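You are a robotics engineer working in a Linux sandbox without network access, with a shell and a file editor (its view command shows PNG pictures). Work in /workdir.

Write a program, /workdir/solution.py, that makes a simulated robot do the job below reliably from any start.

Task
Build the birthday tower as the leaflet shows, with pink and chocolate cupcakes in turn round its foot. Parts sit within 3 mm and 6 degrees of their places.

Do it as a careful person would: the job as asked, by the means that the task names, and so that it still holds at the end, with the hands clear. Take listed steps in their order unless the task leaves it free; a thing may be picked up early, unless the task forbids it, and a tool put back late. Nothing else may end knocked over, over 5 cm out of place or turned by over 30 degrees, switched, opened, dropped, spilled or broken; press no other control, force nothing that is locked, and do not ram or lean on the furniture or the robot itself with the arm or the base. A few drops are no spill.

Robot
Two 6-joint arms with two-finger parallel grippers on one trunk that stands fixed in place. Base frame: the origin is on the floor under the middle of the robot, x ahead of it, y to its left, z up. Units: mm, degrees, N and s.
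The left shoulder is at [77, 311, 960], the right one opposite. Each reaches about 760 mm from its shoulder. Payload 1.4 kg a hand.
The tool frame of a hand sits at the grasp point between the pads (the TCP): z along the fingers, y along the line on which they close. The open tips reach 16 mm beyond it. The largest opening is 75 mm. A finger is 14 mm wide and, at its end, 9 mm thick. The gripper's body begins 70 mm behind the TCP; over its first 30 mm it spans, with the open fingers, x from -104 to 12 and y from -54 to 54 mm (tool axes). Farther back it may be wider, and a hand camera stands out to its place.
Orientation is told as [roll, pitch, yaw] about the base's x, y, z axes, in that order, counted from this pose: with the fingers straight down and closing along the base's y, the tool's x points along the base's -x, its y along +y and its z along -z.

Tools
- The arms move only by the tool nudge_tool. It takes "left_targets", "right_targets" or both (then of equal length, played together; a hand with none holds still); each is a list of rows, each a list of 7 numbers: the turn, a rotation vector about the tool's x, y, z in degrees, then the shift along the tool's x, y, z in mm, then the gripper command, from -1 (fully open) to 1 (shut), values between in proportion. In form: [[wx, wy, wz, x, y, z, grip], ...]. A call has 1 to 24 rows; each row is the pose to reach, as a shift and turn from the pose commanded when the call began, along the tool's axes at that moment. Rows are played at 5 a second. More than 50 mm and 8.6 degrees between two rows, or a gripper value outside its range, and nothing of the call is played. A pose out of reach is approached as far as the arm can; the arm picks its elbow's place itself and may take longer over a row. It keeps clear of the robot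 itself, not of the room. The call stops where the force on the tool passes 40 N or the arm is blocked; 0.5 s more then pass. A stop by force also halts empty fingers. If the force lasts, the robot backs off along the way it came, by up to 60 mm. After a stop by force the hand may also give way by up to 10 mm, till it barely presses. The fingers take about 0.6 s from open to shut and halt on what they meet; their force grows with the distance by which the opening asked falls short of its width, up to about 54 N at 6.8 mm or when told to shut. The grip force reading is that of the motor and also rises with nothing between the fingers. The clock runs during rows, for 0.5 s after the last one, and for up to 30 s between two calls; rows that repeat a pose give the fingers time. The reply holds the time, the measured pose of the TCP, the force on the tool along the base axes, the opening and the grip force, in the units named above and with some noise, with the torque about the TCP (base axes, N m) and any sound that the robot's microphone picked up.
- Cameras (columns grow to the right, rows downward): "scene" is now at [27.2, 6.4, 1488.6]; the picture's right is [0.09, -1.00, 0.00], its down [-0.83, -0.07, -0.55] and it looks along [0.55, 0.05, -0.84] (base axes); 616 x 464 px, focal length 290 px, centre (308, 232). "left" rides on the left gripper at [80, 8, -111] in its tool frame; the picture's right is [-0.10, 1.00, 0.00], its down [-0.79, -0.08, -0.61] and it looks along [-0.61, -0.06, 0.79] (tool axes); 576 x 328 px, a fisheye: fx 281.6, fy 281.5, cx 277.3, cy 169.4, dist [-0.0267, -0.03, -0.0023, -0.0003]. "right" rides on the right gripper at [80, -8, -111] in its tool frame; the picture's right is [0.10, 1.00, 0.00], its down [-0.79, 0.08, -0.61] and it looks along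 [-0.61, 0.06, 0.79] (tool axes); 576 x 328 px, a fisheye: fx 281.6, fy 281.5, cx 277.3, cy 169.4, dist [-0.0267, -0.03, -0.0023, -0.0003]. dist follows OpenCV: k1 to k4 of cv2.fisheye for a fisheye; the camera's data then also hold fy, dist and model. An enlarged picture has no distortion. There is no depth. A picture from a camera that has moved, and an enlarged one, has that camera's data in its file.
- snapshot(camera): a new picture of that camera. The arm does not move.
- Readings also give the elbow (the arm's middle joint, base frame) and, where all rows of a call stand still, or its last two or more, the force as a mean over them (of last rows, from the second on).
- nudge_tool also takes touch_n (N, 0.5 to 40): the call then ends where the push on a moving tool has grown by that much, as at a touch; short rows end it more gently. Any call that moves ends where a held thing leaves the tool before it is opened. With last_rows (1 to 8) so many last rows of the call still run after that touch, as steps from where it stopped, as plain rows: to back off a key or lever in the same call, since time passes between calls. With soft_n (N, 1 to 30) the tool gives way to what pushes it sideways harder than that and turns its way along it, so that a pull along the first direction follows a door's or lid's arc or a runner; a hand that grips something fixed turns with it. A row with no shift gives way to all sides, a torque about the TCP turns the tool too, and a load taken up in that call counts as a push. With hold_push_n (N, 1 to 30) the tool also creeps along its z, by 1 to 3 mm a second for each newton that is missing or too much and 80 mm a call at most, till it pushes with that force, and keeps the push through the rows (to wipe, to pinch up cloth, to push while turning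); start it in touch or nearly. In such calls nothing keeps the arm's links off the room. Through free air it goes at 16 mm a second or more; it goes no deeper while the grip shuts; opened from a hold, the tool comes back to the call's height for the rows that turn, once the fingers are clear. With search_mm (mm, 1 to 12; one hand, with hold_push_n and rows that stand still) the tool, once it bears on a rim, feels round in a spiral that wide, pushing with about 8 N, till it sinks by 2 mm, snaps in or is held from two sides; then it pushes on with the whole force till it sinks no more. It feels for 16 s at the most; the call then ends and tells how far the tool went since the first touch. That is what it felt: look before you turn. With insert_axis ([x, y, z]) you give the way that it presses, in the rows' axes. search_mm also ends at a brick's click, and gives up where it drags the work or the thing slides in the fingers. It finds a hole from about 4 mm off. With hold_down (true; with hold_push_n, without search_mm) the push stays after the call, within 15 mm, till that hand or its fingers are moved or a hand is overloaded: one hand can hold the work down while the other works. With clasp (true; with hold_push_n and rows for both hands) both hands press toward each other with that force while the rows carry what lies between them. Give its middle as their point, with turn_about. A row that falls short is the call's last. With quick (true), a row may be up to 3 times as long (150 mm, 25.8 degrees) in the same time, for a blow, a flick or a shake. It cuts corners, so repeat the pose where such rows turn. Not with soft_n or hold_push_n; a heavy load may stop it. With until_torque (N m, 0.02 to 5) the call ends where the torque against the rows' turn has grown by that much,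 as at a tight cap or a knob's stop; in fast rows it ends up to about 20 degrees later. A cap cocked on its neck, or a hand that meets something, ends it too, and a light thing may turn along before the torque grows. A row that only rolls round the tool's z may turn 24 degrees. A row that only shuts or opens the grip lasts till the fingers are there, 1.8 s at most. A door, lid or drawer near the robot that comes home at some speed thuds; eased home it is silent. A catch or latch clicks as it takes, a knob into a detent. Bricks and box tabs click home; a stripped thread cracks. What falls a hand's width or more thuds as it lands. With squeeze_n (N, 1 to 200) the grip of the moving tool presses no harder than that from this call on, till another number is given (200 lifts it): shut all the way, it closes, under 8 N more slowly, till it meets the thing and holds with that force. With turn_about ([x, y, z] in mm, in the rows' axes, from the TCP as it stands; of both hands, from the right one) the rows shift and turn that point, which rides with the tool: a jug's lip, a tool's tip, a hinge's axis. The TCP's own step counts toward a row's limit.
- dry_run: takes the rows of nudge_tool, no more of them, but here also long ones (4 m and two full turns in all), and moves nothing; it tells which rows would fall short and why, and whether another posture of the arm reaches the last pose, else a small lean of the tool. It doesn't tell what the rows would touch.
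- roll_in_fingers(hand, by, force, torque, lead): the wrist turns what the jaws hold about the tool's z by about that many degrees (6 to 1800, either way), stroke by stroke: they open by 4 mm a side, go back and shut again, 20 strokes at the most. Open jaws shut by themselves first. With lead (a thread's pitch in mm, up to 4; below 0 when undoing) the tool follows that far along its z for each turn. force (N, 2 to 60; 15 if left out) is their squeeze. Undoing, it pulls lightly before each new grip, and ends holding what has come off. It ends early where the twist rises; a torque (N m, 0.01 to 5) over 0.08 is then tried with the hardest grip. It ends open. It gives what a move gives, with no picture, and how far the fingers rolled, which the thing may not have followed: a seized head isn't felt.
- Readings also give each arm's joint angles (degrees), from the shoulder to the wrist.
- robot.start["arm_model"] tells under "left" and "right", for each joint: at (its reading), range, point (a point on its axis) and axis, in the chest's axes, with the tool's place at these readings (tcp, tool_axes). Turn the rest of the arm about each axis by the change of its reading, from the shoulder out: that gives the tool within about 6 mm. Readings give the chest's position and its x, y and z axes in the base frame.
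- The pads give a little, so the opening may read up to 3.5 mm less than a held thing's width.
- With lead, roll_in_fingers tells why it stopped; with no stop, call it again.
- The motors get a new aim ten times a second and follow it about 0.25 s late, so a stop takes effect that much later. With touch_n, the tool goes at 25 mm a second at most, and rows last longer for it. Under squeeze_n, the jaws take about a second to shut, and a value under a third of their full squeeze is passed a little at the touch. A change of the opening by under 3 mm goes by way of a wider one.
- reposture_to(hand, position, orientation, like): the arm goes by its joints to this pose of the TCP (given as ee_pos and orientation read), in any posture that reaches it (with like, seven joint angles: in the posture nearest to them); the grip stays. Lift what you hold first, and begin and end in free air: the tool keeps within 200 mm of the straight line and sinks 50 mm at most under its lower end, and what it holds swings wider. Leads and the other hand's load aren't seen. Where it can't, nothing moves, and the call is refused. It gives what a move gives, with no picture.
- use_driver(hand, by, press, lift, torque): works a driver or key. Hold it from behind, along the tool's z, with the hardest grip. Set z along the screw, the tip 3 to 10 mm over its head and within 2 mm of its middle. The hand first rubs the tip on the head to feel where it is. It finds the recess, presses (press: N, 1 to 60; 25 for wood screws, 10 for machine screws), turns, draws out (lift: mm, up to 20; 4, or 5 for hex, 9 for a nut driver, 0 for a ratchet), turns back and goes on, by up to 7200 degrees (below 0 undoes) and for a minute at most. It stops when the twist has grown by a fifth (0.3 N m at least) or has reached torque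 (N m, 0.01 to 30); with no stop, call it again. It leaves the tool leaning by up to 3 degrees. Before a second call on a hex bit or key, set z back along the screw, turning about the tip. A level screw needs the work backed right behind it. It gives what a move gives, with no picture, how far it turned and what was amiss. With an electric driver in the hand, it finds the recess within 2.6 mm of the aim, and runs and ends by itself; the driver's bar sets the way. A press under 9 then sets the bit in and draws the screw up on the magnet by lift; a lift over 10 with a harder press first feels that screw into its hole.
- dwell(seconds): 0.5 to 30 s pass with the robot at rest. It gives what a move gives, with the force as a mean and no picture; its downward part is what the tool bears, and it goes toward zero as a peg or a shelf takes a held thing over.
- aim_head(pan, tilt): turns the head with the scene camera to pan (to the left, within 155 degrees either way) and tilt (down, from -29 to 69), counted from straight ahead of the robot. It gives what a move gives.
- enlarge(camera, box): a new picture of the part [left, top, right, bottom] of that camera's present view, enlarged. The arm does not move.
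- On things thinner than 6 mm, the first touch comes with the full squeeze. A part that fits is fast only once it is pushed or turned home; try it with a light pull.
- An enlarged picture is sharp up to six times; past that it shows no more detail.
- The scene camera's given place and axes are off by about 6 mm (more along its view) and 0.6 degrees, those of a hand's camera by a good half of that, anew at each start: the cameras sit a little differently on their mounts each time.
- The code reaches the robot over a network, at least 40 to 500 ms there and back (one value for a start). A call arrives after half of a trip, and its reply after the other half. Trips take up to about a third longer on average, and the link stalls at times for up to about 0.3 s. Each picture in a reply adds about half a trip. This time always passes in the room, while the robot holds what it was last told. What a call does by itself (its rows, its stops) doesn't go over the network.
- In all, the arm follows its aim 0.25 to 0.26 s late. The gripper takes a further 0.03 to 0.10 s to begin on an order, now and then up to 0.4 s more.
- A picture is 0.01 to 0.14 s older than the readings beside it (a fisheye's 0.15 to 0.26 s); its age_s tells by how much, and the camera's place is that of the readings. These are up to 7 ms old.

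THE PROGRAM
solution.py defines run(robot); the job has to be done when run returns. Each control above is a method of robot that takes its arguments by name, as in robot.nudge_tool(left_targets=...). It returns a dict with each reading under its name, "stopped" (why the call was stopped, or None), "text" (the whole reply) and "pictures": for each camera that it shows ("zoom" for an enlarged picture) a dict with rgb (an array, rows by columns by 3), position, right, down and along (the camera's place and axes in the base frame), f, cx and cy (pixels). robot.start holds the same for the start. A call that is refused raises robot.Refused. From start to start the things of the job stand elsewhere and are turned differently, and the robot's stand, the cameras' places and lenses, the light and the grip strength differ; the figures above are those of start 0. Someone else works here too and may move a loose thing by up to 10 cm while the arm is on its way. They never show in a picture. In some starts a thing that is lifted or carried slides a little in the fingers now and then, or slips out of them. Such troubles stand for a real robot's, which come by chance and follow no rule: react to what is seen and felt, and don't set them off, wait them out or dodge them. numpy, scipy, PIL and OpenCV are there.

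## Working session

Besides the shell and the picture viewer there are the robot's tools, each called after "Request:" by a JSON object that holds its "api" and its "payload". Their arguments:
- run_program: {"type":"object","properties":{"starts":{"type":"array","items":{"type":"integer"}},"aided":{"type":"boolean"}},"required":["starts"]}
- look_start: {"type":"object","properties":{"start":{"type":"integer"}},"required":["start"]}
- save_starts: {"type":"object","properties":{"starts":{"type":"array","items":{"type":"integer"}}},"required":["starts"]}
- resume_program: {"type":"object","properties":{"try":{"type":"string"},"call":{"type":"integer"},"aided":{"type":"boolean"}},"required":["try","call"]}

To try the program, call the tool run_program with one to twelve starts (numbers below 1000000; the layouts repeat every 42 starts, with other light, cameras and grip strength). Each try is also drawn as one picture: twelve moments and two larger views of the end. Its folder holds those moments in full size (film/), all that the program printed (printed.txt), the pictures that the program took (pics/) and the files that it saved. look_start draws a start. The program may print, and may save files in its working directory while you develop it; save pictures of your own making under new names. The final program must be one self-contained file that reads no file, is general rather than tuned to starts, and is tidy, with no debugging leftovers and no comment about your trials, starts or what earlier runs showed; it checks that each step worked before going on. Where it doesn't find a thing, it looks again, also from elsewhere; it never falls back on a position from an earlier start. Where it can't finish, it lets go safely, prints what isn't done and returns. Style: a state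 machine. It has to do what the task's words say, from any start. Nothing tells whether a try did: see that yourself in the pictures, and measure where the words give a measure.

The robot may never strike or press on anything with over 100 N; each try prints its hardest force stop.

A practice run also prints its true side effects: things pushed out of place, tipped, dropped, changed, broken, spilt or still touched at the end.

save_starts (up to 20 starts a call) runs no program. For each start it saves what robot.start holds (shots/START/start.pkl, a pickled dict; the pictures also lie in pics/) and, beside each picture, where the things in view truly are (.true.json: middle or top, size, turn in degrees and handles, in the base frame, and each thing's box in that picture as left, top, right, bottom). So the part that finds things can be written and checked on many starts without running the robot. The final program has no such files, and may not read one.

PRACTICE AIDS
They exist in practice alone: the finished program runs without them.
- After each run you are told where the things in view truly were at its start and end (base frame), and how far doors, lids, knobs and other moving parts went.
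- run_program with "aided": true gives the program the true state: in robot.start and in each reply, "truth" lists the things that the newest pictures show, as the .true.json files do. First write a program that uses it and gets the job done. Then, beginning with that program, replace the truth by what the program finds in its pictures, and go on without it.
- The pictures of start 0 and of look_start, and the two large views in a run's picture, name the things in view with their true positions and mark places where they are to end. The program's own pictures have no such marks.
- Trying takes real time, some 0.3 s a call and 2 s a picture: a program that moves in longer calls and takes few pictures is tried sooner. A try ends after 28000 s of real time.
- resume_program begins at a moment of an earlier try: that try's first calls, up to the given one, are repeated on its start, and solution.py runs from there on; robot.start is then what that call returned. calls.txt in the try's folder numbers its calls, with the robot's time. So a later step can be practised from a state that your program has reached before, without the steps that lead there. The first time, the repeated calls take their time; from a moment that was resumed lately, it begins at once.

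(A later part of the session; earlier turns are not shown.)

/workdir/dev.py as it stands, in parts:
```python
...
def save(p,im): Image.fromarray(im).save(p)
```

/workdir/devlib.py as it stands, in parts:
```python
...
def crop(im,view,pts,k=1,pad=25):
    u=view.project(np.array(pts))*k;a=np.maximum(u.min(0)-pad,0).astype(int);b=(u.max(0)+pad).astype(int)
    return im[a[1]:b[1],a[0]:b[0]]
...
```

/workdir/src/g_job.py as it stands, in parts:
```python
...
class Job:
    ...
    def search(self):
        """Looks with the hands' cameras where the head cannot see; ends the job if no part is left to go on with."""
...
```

```bash
cd /workdir; grep -n "cradle\|weak" runs/075_start37/notes.txt | cut -c1-200 | head -12; echo; python3 - <<'E'
import glob,re,numpy as np
for r in ['063','065','069','071','075']:
    for f in sorted(glob.glob(f'runs/{r}_start*/notes.txt')):
        L=[l for l in open(f) if 'cradle' in l]
        for i,l in enumerate(L):
            m=re.search(r'cradle \[(.*)\] ([-\d.]+)',l)
            g=[float(x) for x in m.group(1).replace(',',' ').split()]
            if min(g)<40.8: print(f[5:-10],l.strip()[:110],'| prev',L[i-1].strip()[:60] if i else '')
E
for d in runs/076_start*; do echo -n "$d "; awk '{printf "%s", substr($4,1,1)}' $d/calls.txt | grep -o "ddddnd\{4,\}" | wc -l; done; ls runs/076_start41/pics | awk -F_ '$1>=240 && $1<=300' | grep png | tr '\n' ' '
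```

```text
32:42 98 cradle [34.8 43.1 43.1 43.1 43.1] 0.35
33:47 106 cradle [42.4 42.4 42.4 42.4] 0.7
73:83 186 cradle [43. 43. 43. 43.] 0.32
74:88 195 cradle [41.8 41.8 41.8 41.8] 0.3
119:138 290 cradle [43.3 43.3 43.3 43.3] 0.95
148:167 363 cradle [42.3 42.3 42.3 42.3] 1.02
191:211 445 cradle [43.6 43.6 43.6 43.6] 0.05
192:216 453 cradle [42.1 42.1 42.1 42.1] 0.6

063_start22 267 504 cradle [45.1 41.6 45.7 41.2 40.7 41.7 44.7 42.7 41.  42.2] 1.5 | prev 211 406 cradle [43.1 42.9 42.  42.  42. ] 0.9
063_start22 313 593 cradle [44.9 42.9 40.5 41.1 42.1 42.1 42.1] 1.0 | prev 267 504 cradle [45.1 41.6 45.7 41.2 40.7 41.7 44.7 42.7 41. 
063_start43 334 637 cradle [45.6 40.3 42.8 40.6 41.6 42.2 42.2 42.2] 0.7 | prev 296 569 cradle [42.2 42.2 42.2] 1.4
063_start43 375 711 cradle [45.5 40.5 42.9 36.7 42.9 42.9 42.9] 0.9 | prev 334 637 cradle [45.6 40.3 42.8 40.6 41.6 42.2 42.2 42.2] 0.7
063_start50 322 597 cradle [45.6 35.5 42.9 42.9 42.9] 0.3 | prev 276 510 cradle [45.1 42.5 42.5 42.5] 1.1
063_start51 226 470 cradle [45.6 35.3 42.4 42.4 42.4] 0.2 | prev 172 366 cradle [45.1 41.9 41.9 41.9] 1.5
063_start51 235 486 cradle [35.2 40.9 40.3 40.3 40.3] 0.1 | prev 226 470 cradle [45.6 35.3 42.4 42.4 42.4] 0.2
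063_start51 280 568 cradle [45.7 40.7 42.3 42.3 42.3] 1.0 | prev 235 486 cradle [35.2 40.9 40.3 40.3 40.3] 0.1
065_start20 254 454 cradle [40.7 45.1 44.  42.3 42.3 42.3 42.3] 1.3 | prev 171 319 cradle [42.2 42.2 42.2 42.2] 1.28
065_start43 198 382 cradle [40.8 45.6 41.  40.7 42.1 42.1 42.1 42.1] 1.3 | prev 154 304 cradle [42.4 42.3 42.3 42.3] 1.68
065_start43 383 708 cradle [40.6 43.4 40.6 43.1 42.6 42.6 42.6 42.6] 0.98 | prev 345 640 cradle [42.1 42.1 42.1 42.1] 1.28
065_start44 424 770 cradle [40.6 45.3 42.  42.  42.  42. ] 0.95 | prev 384 698 cradle [42. 42. 42. 42.] 1.1
065_start47 400 726 cradle [35.2 42.3 42.3 42.3 42.3] 0.73 | prev 359 656 cradle [42.4 42.3 42.3 42.3] 1.72
069_start94 416 806 cradle [35.1 42.8 42.8 42.8 42.8] 0.57 | prev 374 727 cradle [42.9 42.9 42.9 42.9] 1.02
071_start90 337 666 cradle [36.6 43.  43.  43.  43. ] 0.88 | prev 288 563 cradle [43. 43. 43. 43.] 1.4
075_start31 94 229 cradle [38.  42.9 42.9 42.9 42.9] 0.75 | prev 65 145 cradle [42.8 42.8 42.8 42.8] 0.58
075_start33 253 567 cradle [39.9 44.1 43.1 43.1 43.1 43.1] 0.9 | prev 197 468 cradle [42.6 42.6 42.6 42.6] 0.72
075_start37 42 98 cradle [34.8 43.1 43.1 43.1 43.1] 0.35 | prev 
runs/076_start101 2
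runs/076_start102 2
runs/076_start103 2
runs/076_start106 0
runs/076_start107 1
runs/076_start109 1
runs/076_start110 0
runs/076_start112 1
runs/076_start40 0
runs/076_start41 1
252_zoom.png 255_zoom.png 272_zoom.png 277_zoom.png 282_zoom.png 284_zoom.png 287_zoom.png 297_zoom.png 300_zoom.png 
```

```bash
cd /workdir; cmp solution.py old/076/solution_tidy.py && echo same; grep -n -i -E "open\(|pickle|truth|\bnote\(|trial|debug|start [0-9]|earlier run|/workdir|TODO" solution.py | head; grep -n "^import\|^from" solution.py; grep -n "print(" solution.py | cut -c1-170; head -24 solution.py
```

```text
same
6:from contextlib import suppress
7:from dataclasses import dataclass, replace
8:from functools import cache
9:from itertools import cycle, product
11:import cv2
12:import numpy as np
13:from scipy.ndimage import median_filter
14:from scipy.spatial.transform import Rotation
1429:                print(f'Setback: {setback}.')
2025:            print(f'The {kind.name} does not sit in its place and is gripped again.')
2102:                print(f'Not done: {len(self.layout.vacant(kind))} of {len(kind.seats)} ({kind.name}) not in place.')
2104:            print('The tower is built.')
"""Builds the birthday tower: pillars, cupcakes, cake and candles.

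Every thing is found by fitting the outline of its model to a picture. The stand doubles as the
gauge on which each arm learns where its hand truly is. Units are mm, degrees, N and s.
"""
from contextlib import suppress
from dataclasses import dataclass, replace
from functools import cache
from itertools import cycle, product

import cv2
import numpy as np
from scipy.ndimage import median_filter
from scipy.spatial.transform import Rotation


# ---------------------------------------------------------------- geometry

UP = np.array([0.0, 0.0, 1.0])
FINGERS_DOWN = np.diag([-1.0, 1.0, -1.0])
norm = np.linalg.norm


def rot(vector):
```

Request:
{"api": "run_program", "payload": {"starts": [78,113,114,115]}}

```text
start 78: the program ran to its end; ended at 1027 s after 568 calls; force stops 0; side effects: none; picture: runs/077_start78/film.png
truly, at the start (base frame, mm): blue tower stand middle [459.0, -88.0, 759.0], turned -81.0 degrees; pink cupcake middle [408.0, 242.0, 769.0], turned -3.0 degrees; chocolate cupcake middle [404.0, 164.0, 769.0], turned 44.0 degrees; pink cupcake middle [480.0, 160.0, 769.0], turned 91.0 degrees; chocolate cupcake middle [484.0, 238.0, 769.0], turned 138.0 degrees; pink cupcake middle [560.0, 233.0, 769.0], turned -175.0 degrees; chocolate cupcake middle [556.0, 156.0, 769.0], turned -128.0 degrees; pink cupcake middle [643.0, 249.0, 769.0], turned -173.0 degrees; chocolate cupcake middle [632.0, 151.0, 769.0], turned -34.0 degrees; gold pillar middle [381.0, -314.0, 809.0], turned -78.0 degrees; striped candle middle [332.0, -325.0, 786.0], turned -78.0 degrees; gold pillar middle [392.0, -361.0, 809.0], turned -78.0 degrees; striped candle middle [343.0, -372.0, 786.0], turned -78.0 degrees; gold pillar middle [402.0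, -408.0, 809.0], turned -78.0 degrees; striped candle middle [353.0, -418.0, 786.0], turned -78.0 degrees; gold pillar middle [412.0, -455.0, 809.0], turned -78.0 degrees
truly, at the end (base frame, mm): blue tower stand middle [448.0, -44.0, 759.0], turned -127.0 degrees; pink cupcake middle [505.0, 34.0, 787.0], turned -8.0 degrees; chocolate cupcake middle [462.0, -141.0, 787.0], turned 165.0 degrees; pink cupcake middle [371.0, 16.0, 787.0], turned 9.0 degrees; chocolate cupcake middle [547.0, -30.0, 787.0], turned -23.0 degrees; pink cupcake middle [527.0, -103.0, 787.0], turned -28.0 degrees; chocolate cupcake middle [434.0, 54.0, 787.0], turned 171.0 degrees; pink cupcake middle [391.0, -124.0, 787.0], turned -51.0 degrees; chocolate cupcake middle [352.0, -58.0, 787.0], turned -7.0 degrees; gold pillar middle [493.0, -38.0, 809.0], turned -46.0 degrees; striped candle middle [477.0, -39.0, 948.0], turned -38.0 degrees; striped candle middle [445.0, -16.0, 948.0], turned -24.0 degrees; striped candle middle [454.0, -72.0, 948.0], turned -21.0 degrees; gold pillar middle [404.0, -50.0, 809.0], turned -70.0 degrees; striped candle middle [421.0, -48.0, 948.0], turned -16.0 degrees; birthday cake middle [449.0, -44.0, 885.0], turned -37.0 degrees
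The tower is built.

start 113: the program ran to its end; ended at 977 s after 591 calls; force stops 0; side effects: none; picture: runs/077_start113/film.png
truly, at the start (base frame, mm): blue tower stand middle [525.0, 121.0, 759.0], turned -94.0 degrees; pink cupcake middle [417.0, 430.0, 769.0], turned 7.0 degrees; chocolate cupcake middle [408.0, 352.0, 769.0], turned 17.0 degrees; pink cupcake middle [502.0, 361.0, 769.0], turned 101.0 degrees; chocolate cupcake middle [493.0, 439.0, 769.0], turned 148.0 degrees; pink cupcake middle [568.0, 448.0, 769.0], turned -165.0 degrees; chocolate cupcake middle [578.0, 370.0, 769.0], turned -118.0 degrees; pink cupcake middle [644.0, 457.0, 769.0], turned -71.0 degrees; chocolate cupcake middle [653.0, 380.0, 769.0], turned -24.0 degrees; gold pillar middle [501.0, -82.0, 809.0], turned -92.0 degrees; striped candle middle [451.0, -80.0, 786.0], turned -92.0 degrees; gold pillar middle [499.0, -130.0, 809.0], turned -92.0 degrees; striped candle middle [449.0, -128.0, 786.0], turned -92.0 degrees; gold pillar middle [498.0, -178.0, 809.0], turned -92.0 degrees; striped candle middle [448.0, -176.0, 786.0], turned -92.0 degrees; gold pillar middle [497.0, -226.0, 809.0], turned -92.0 degrees
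truly, at the end (base frame, mm): blue tower stand middle [503.0, 110.0, 759.0], turned -109.0 degrees; pink cupcake middle [410.0, 142.0, 787.0], turned -43.0 degrees; chocolate cupcake middle [548.0, 22.0, 787.0], turned 130.0 degrees; pink cupcake middle [533.0, 202.0, 787.0], turned -68.0 degrees; chocolate cupcake middle [591.0, 154.0, 787.0], turned -18.0 degrees; pink cupcake middle [597.0, 79.0, 787.0], turned 23.0 degrees; chocolate cupcake middle [458.0, 199.0, 787.0], turned 167.0 degrees; pink cupcake middle [473.0, 16.0, 787.0], turned 35.0 degrees; chocolate cupcake middle [415.0, 67.0, 787.0], turned -30.0 degrees; gold pillar middle [462.0, 90.0, 809.0], turned -98.0 degrees; striped candle middle [479.0, 99.0, 948.0], turned -68.0 degrees; gold pillar middle [483.0, 151.0, 809.0], turned -87.0 degrees; striped candle middle [517.0, 86.0, 948.0], turned -88.0 degrees; gold pillar middle [523.0, 70.0, 809.0], turned -88.0 degrees; striped candle middle [491.0, 137.0, 948.0], turned -52.0 degrees; gold pillar middle [544.0, 131.0, 809.0], turned -75.0 degrees
Setback: the cake is not where it was.
Setback: the right arm cannot reach there.
The tower is built.

start 114: the program ran to its end; ended at 1087 s after 558 calls; force stops 0; side effects: none; picture: runs/077_start114/film.png
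truly, at the start (base frame, mm): blue tower stand middle [455.0, -28.0, 759.0], turned -92.0 degrees; pink cupcake middle [328.0, 290.0, 769.0], turned -126.0 degrees; chocolate cupcake middle [339.0, 184.0, 769.0], turned 58.0 degrees; pink cupcake middle [410.0, 197.0, 769.0], turned 90.0 degrees; chocolate cupcake middle [416.0, 275.0, 769.0], turned 137.0 degrees; pink cupcake middle [492.0, 269.0, 769.0], turned -176.0 degrees; chocolate cupcake middle [486.0, 191.0, 769.0], turned -129.0 degrees; pink cupcake middle [568.0, 264.0, 769.0], turned -82.0 degrees; chocolate cupcake middle [562.0, 186.0, 769.0], turned -35.0 degrees; gold pillar middle [322.0, -227.0, 809.0], turned -87.0 degrees; striped candle middle [272.0, -230.0, 786.0], turned -87.0 degrees; gold pillar middle [325.0, -275.0, 809.0], turned -87.0 degrees; striped candle middle [275.0, -278.0, 786.0], turned -87.0 degrees; gold pillar middle [328.0, -323.0, 809.0], turned -87.0 degrees; striped candle middle [278.0, -326.0, 786.0], turned -87.0 degrees; gold pillar middle [331.0, -371.0, 809.0], turned -87.0 degrees
truly, at the end (base frame, mm): blue tower stand middle [439.0, -28.0, 759.0], turned -45.0 degrees; pink cupcake middle [370.0, -97.0, 787.0], turned 167.0 degrees; chocolate cupcake middle [537.0, -29.0, 787.0], turned -101.0 degrees; pink cupcake middle [369.0, 40.0, 787.0], turned 121.0 degrees; chocolate cupcake middle [438.0, -127.0, 787.0], turned -134.0 degrees; pink cupcake middle [509.0, -97.0, 787.0], turned -38.0 degrees; chocolate cupcake middle [340.0, -26.0, 787.0], turned -117.0 degrees; pink cupcake middle [510.0, 41.0, 787.0], turned 85.0 degrees; chocolate cupcake middle [437.0, 71.0, 787.0], turned -110.0 degrees; gold pillar middle [439.0, 17.0, 809.0], turned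 47.0 degrees; striped candle middle [440.0, 1.0, 948.0], turned -114.0 degrees; gold pillar middle [484.0, -28.0, 809.0], turned 48.0 degrees; striped candle middle [412.0, -28.0, 948.0], turned -114.0 degrees; gold pillar middle [394.0, -28.0, 809.0], turned 49.0 degrees; striped candle middle [440.0, -55.0, 948.0], turned 0.0 degrees; striped candle middle [467.0, -28.0, 948.0], turned -2.0 degrees
Setback: the pink cupcake is not where it was.
The tower is built.

start 115: the program ran to its end; ended at 1183 s after 650 calls; force stops 0; side effects: none; picture: runs/077_start115/film.png
truly, at the start (base frame, mm): blue tower stand middle [527.0, -72.0, 759.0], turned -91.0 degrees; pink cupcake middle [417.0, 233.0, 769.0], turned 3.0 degrees; chocolate cupcake middle [405.0, 159.0, 769.0], turned 164.0 degrees; pink cupcake middle [497.0, 160.0, 769.0], turned 97.0 degrees; chocolate cupcake middle [493.0, 238.0, 769.0], turned 144.0 degrees; pink cupcake middle [568.0, 242.0, 769.0], turned -169.0 degrees; chocolate cupcake middle [573.0, 164.0, 769.0], turned -122.0 degrees; pink cupcake middle [644.0, 247.0, 769.0], turned -75.0 degrees; chocolate cupcake middle [659.0, 172.0, 769.0], turned 1.0 degrees; gold pillar middle [431.0, -298.0, 809.0], turned -89.0 degrees; striped candle middle [381.0, -300.0, 786.0], turned -89.0 degrees; gold pillar middle [432.0, -346.0, 809.0], turned -89.0 degrees; striped candle middle [382.0, -348.0, 786.0], turned -89.0 degrees; gold pillar middle [433.0, -394.0, 809.0], turned -89.0 degrees; striped candle middle [383.0, -396.0, 786.0], turned -89.0 degrees; gold pillar middle [435.0, -442.0, 809.0], turned -89.0 degrees
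truly, at the end (base frame, mm): blue tower stand middle [461.0, -64.0, 759.0], turned 14.0 degrees; pink cupcake middle [484.0, -158.0, 787.0], turned 3.0 degrees; chocolate cupcake middle [514.0, 20.0, 787.0], turned 66.0 degrees; pink cupcake middle [366.0, -88.0, 787.0], turned -167.0 degrees; chocolate cupcake middle [544.0, -116.0, 787.0], turned -60.0 degrees; chocolate cupcake middle [409.0, -148.0, 787.0], turned -51.0 degrees; pink cupcake middle [439.0, 30.0, 787.0], turned 170.0 degrees; chocolate cupcake middle [376.0, -13.0, 787.0], turned -34.0 degrees; gold pillar middle [422.0, -40.0, 809.0], turned 94.0 degrees; striped candle middle [486.0, -78.0, 948.0], turned -62.0 degrees; gold pillar middle [484.0, -25.0, 809.0], turned 102.0 degrees; striped candle middle [476.0, -39.0, 948.0], turned -45.0 degrees; gold pillar middle [437.0, -102.0, 809.0], turned 116.0 degrees; striped candle middle [437.0, -49.0, 948.0], turned -37.0 degrees; gold pillar middle [499.0, -87.0, 809.0], turned 62.0 degrees; striped candle middle [447.0, -88.0, 948.0], turned -30.0 degrees
Setback: the pink cupcake slipped out.
The chocolate cupcake does not sit in its place and is gripped again.
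The tower is built.
```

```bash
cd /workdir; cmp solution.py runs/077_start115/solution.py && cmp solution.py runs/076_start40/solution.py && echo "same file as tried"; python3 - <<'E'
from PIL import Image
ds=['076_start101','076_start102','076_start103','076_start106','076_start107','076_start109','076_start110','076_start112','077_start78','077_start113','077_start114','077_start115','076_start40','076_start41']
import glob
W=Image.new('RGB',(5*300,3*300))
for i,d in enumerate(ds):
    f=sorted(glob.glob(f'runs/{d}/film/*.png'))[-1]
    im=Image.open(f).convert('RGB'); w,h=im.size
    im=im.crop((int(w*.5-h*.24),int(h*.24),int(w*.5+h*.24),int(h*.72))).resize((300,300),Image.LANCZOS)
    W.paste(im,(300*(i%5),300*(i//5)))
W.save('tmp/o.png')
E
```

```text
same file as tried
```

View /workdir/tmp/o.png

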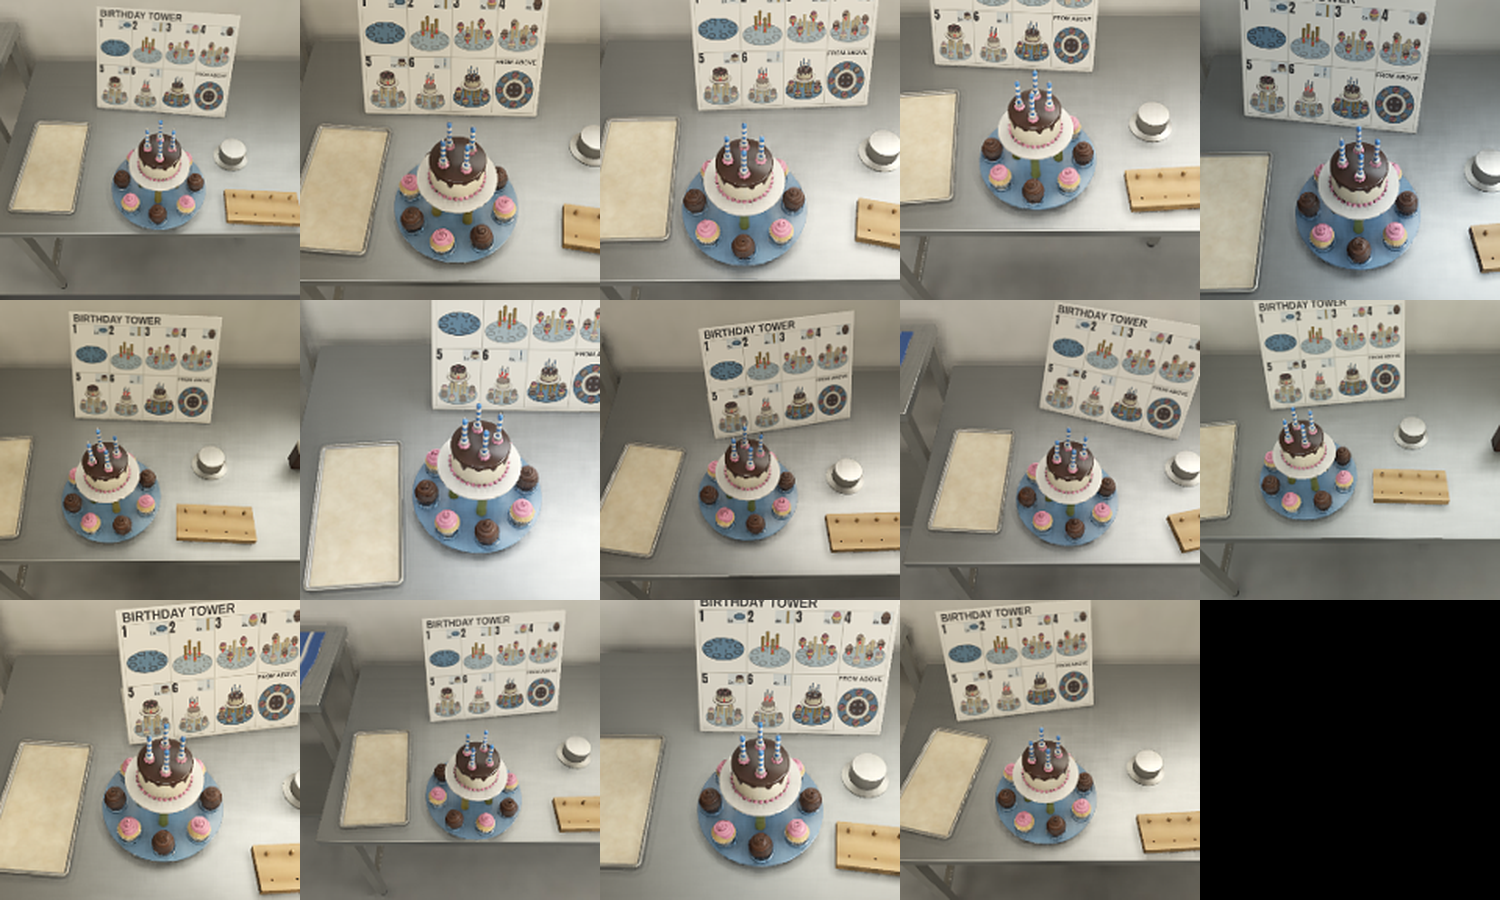

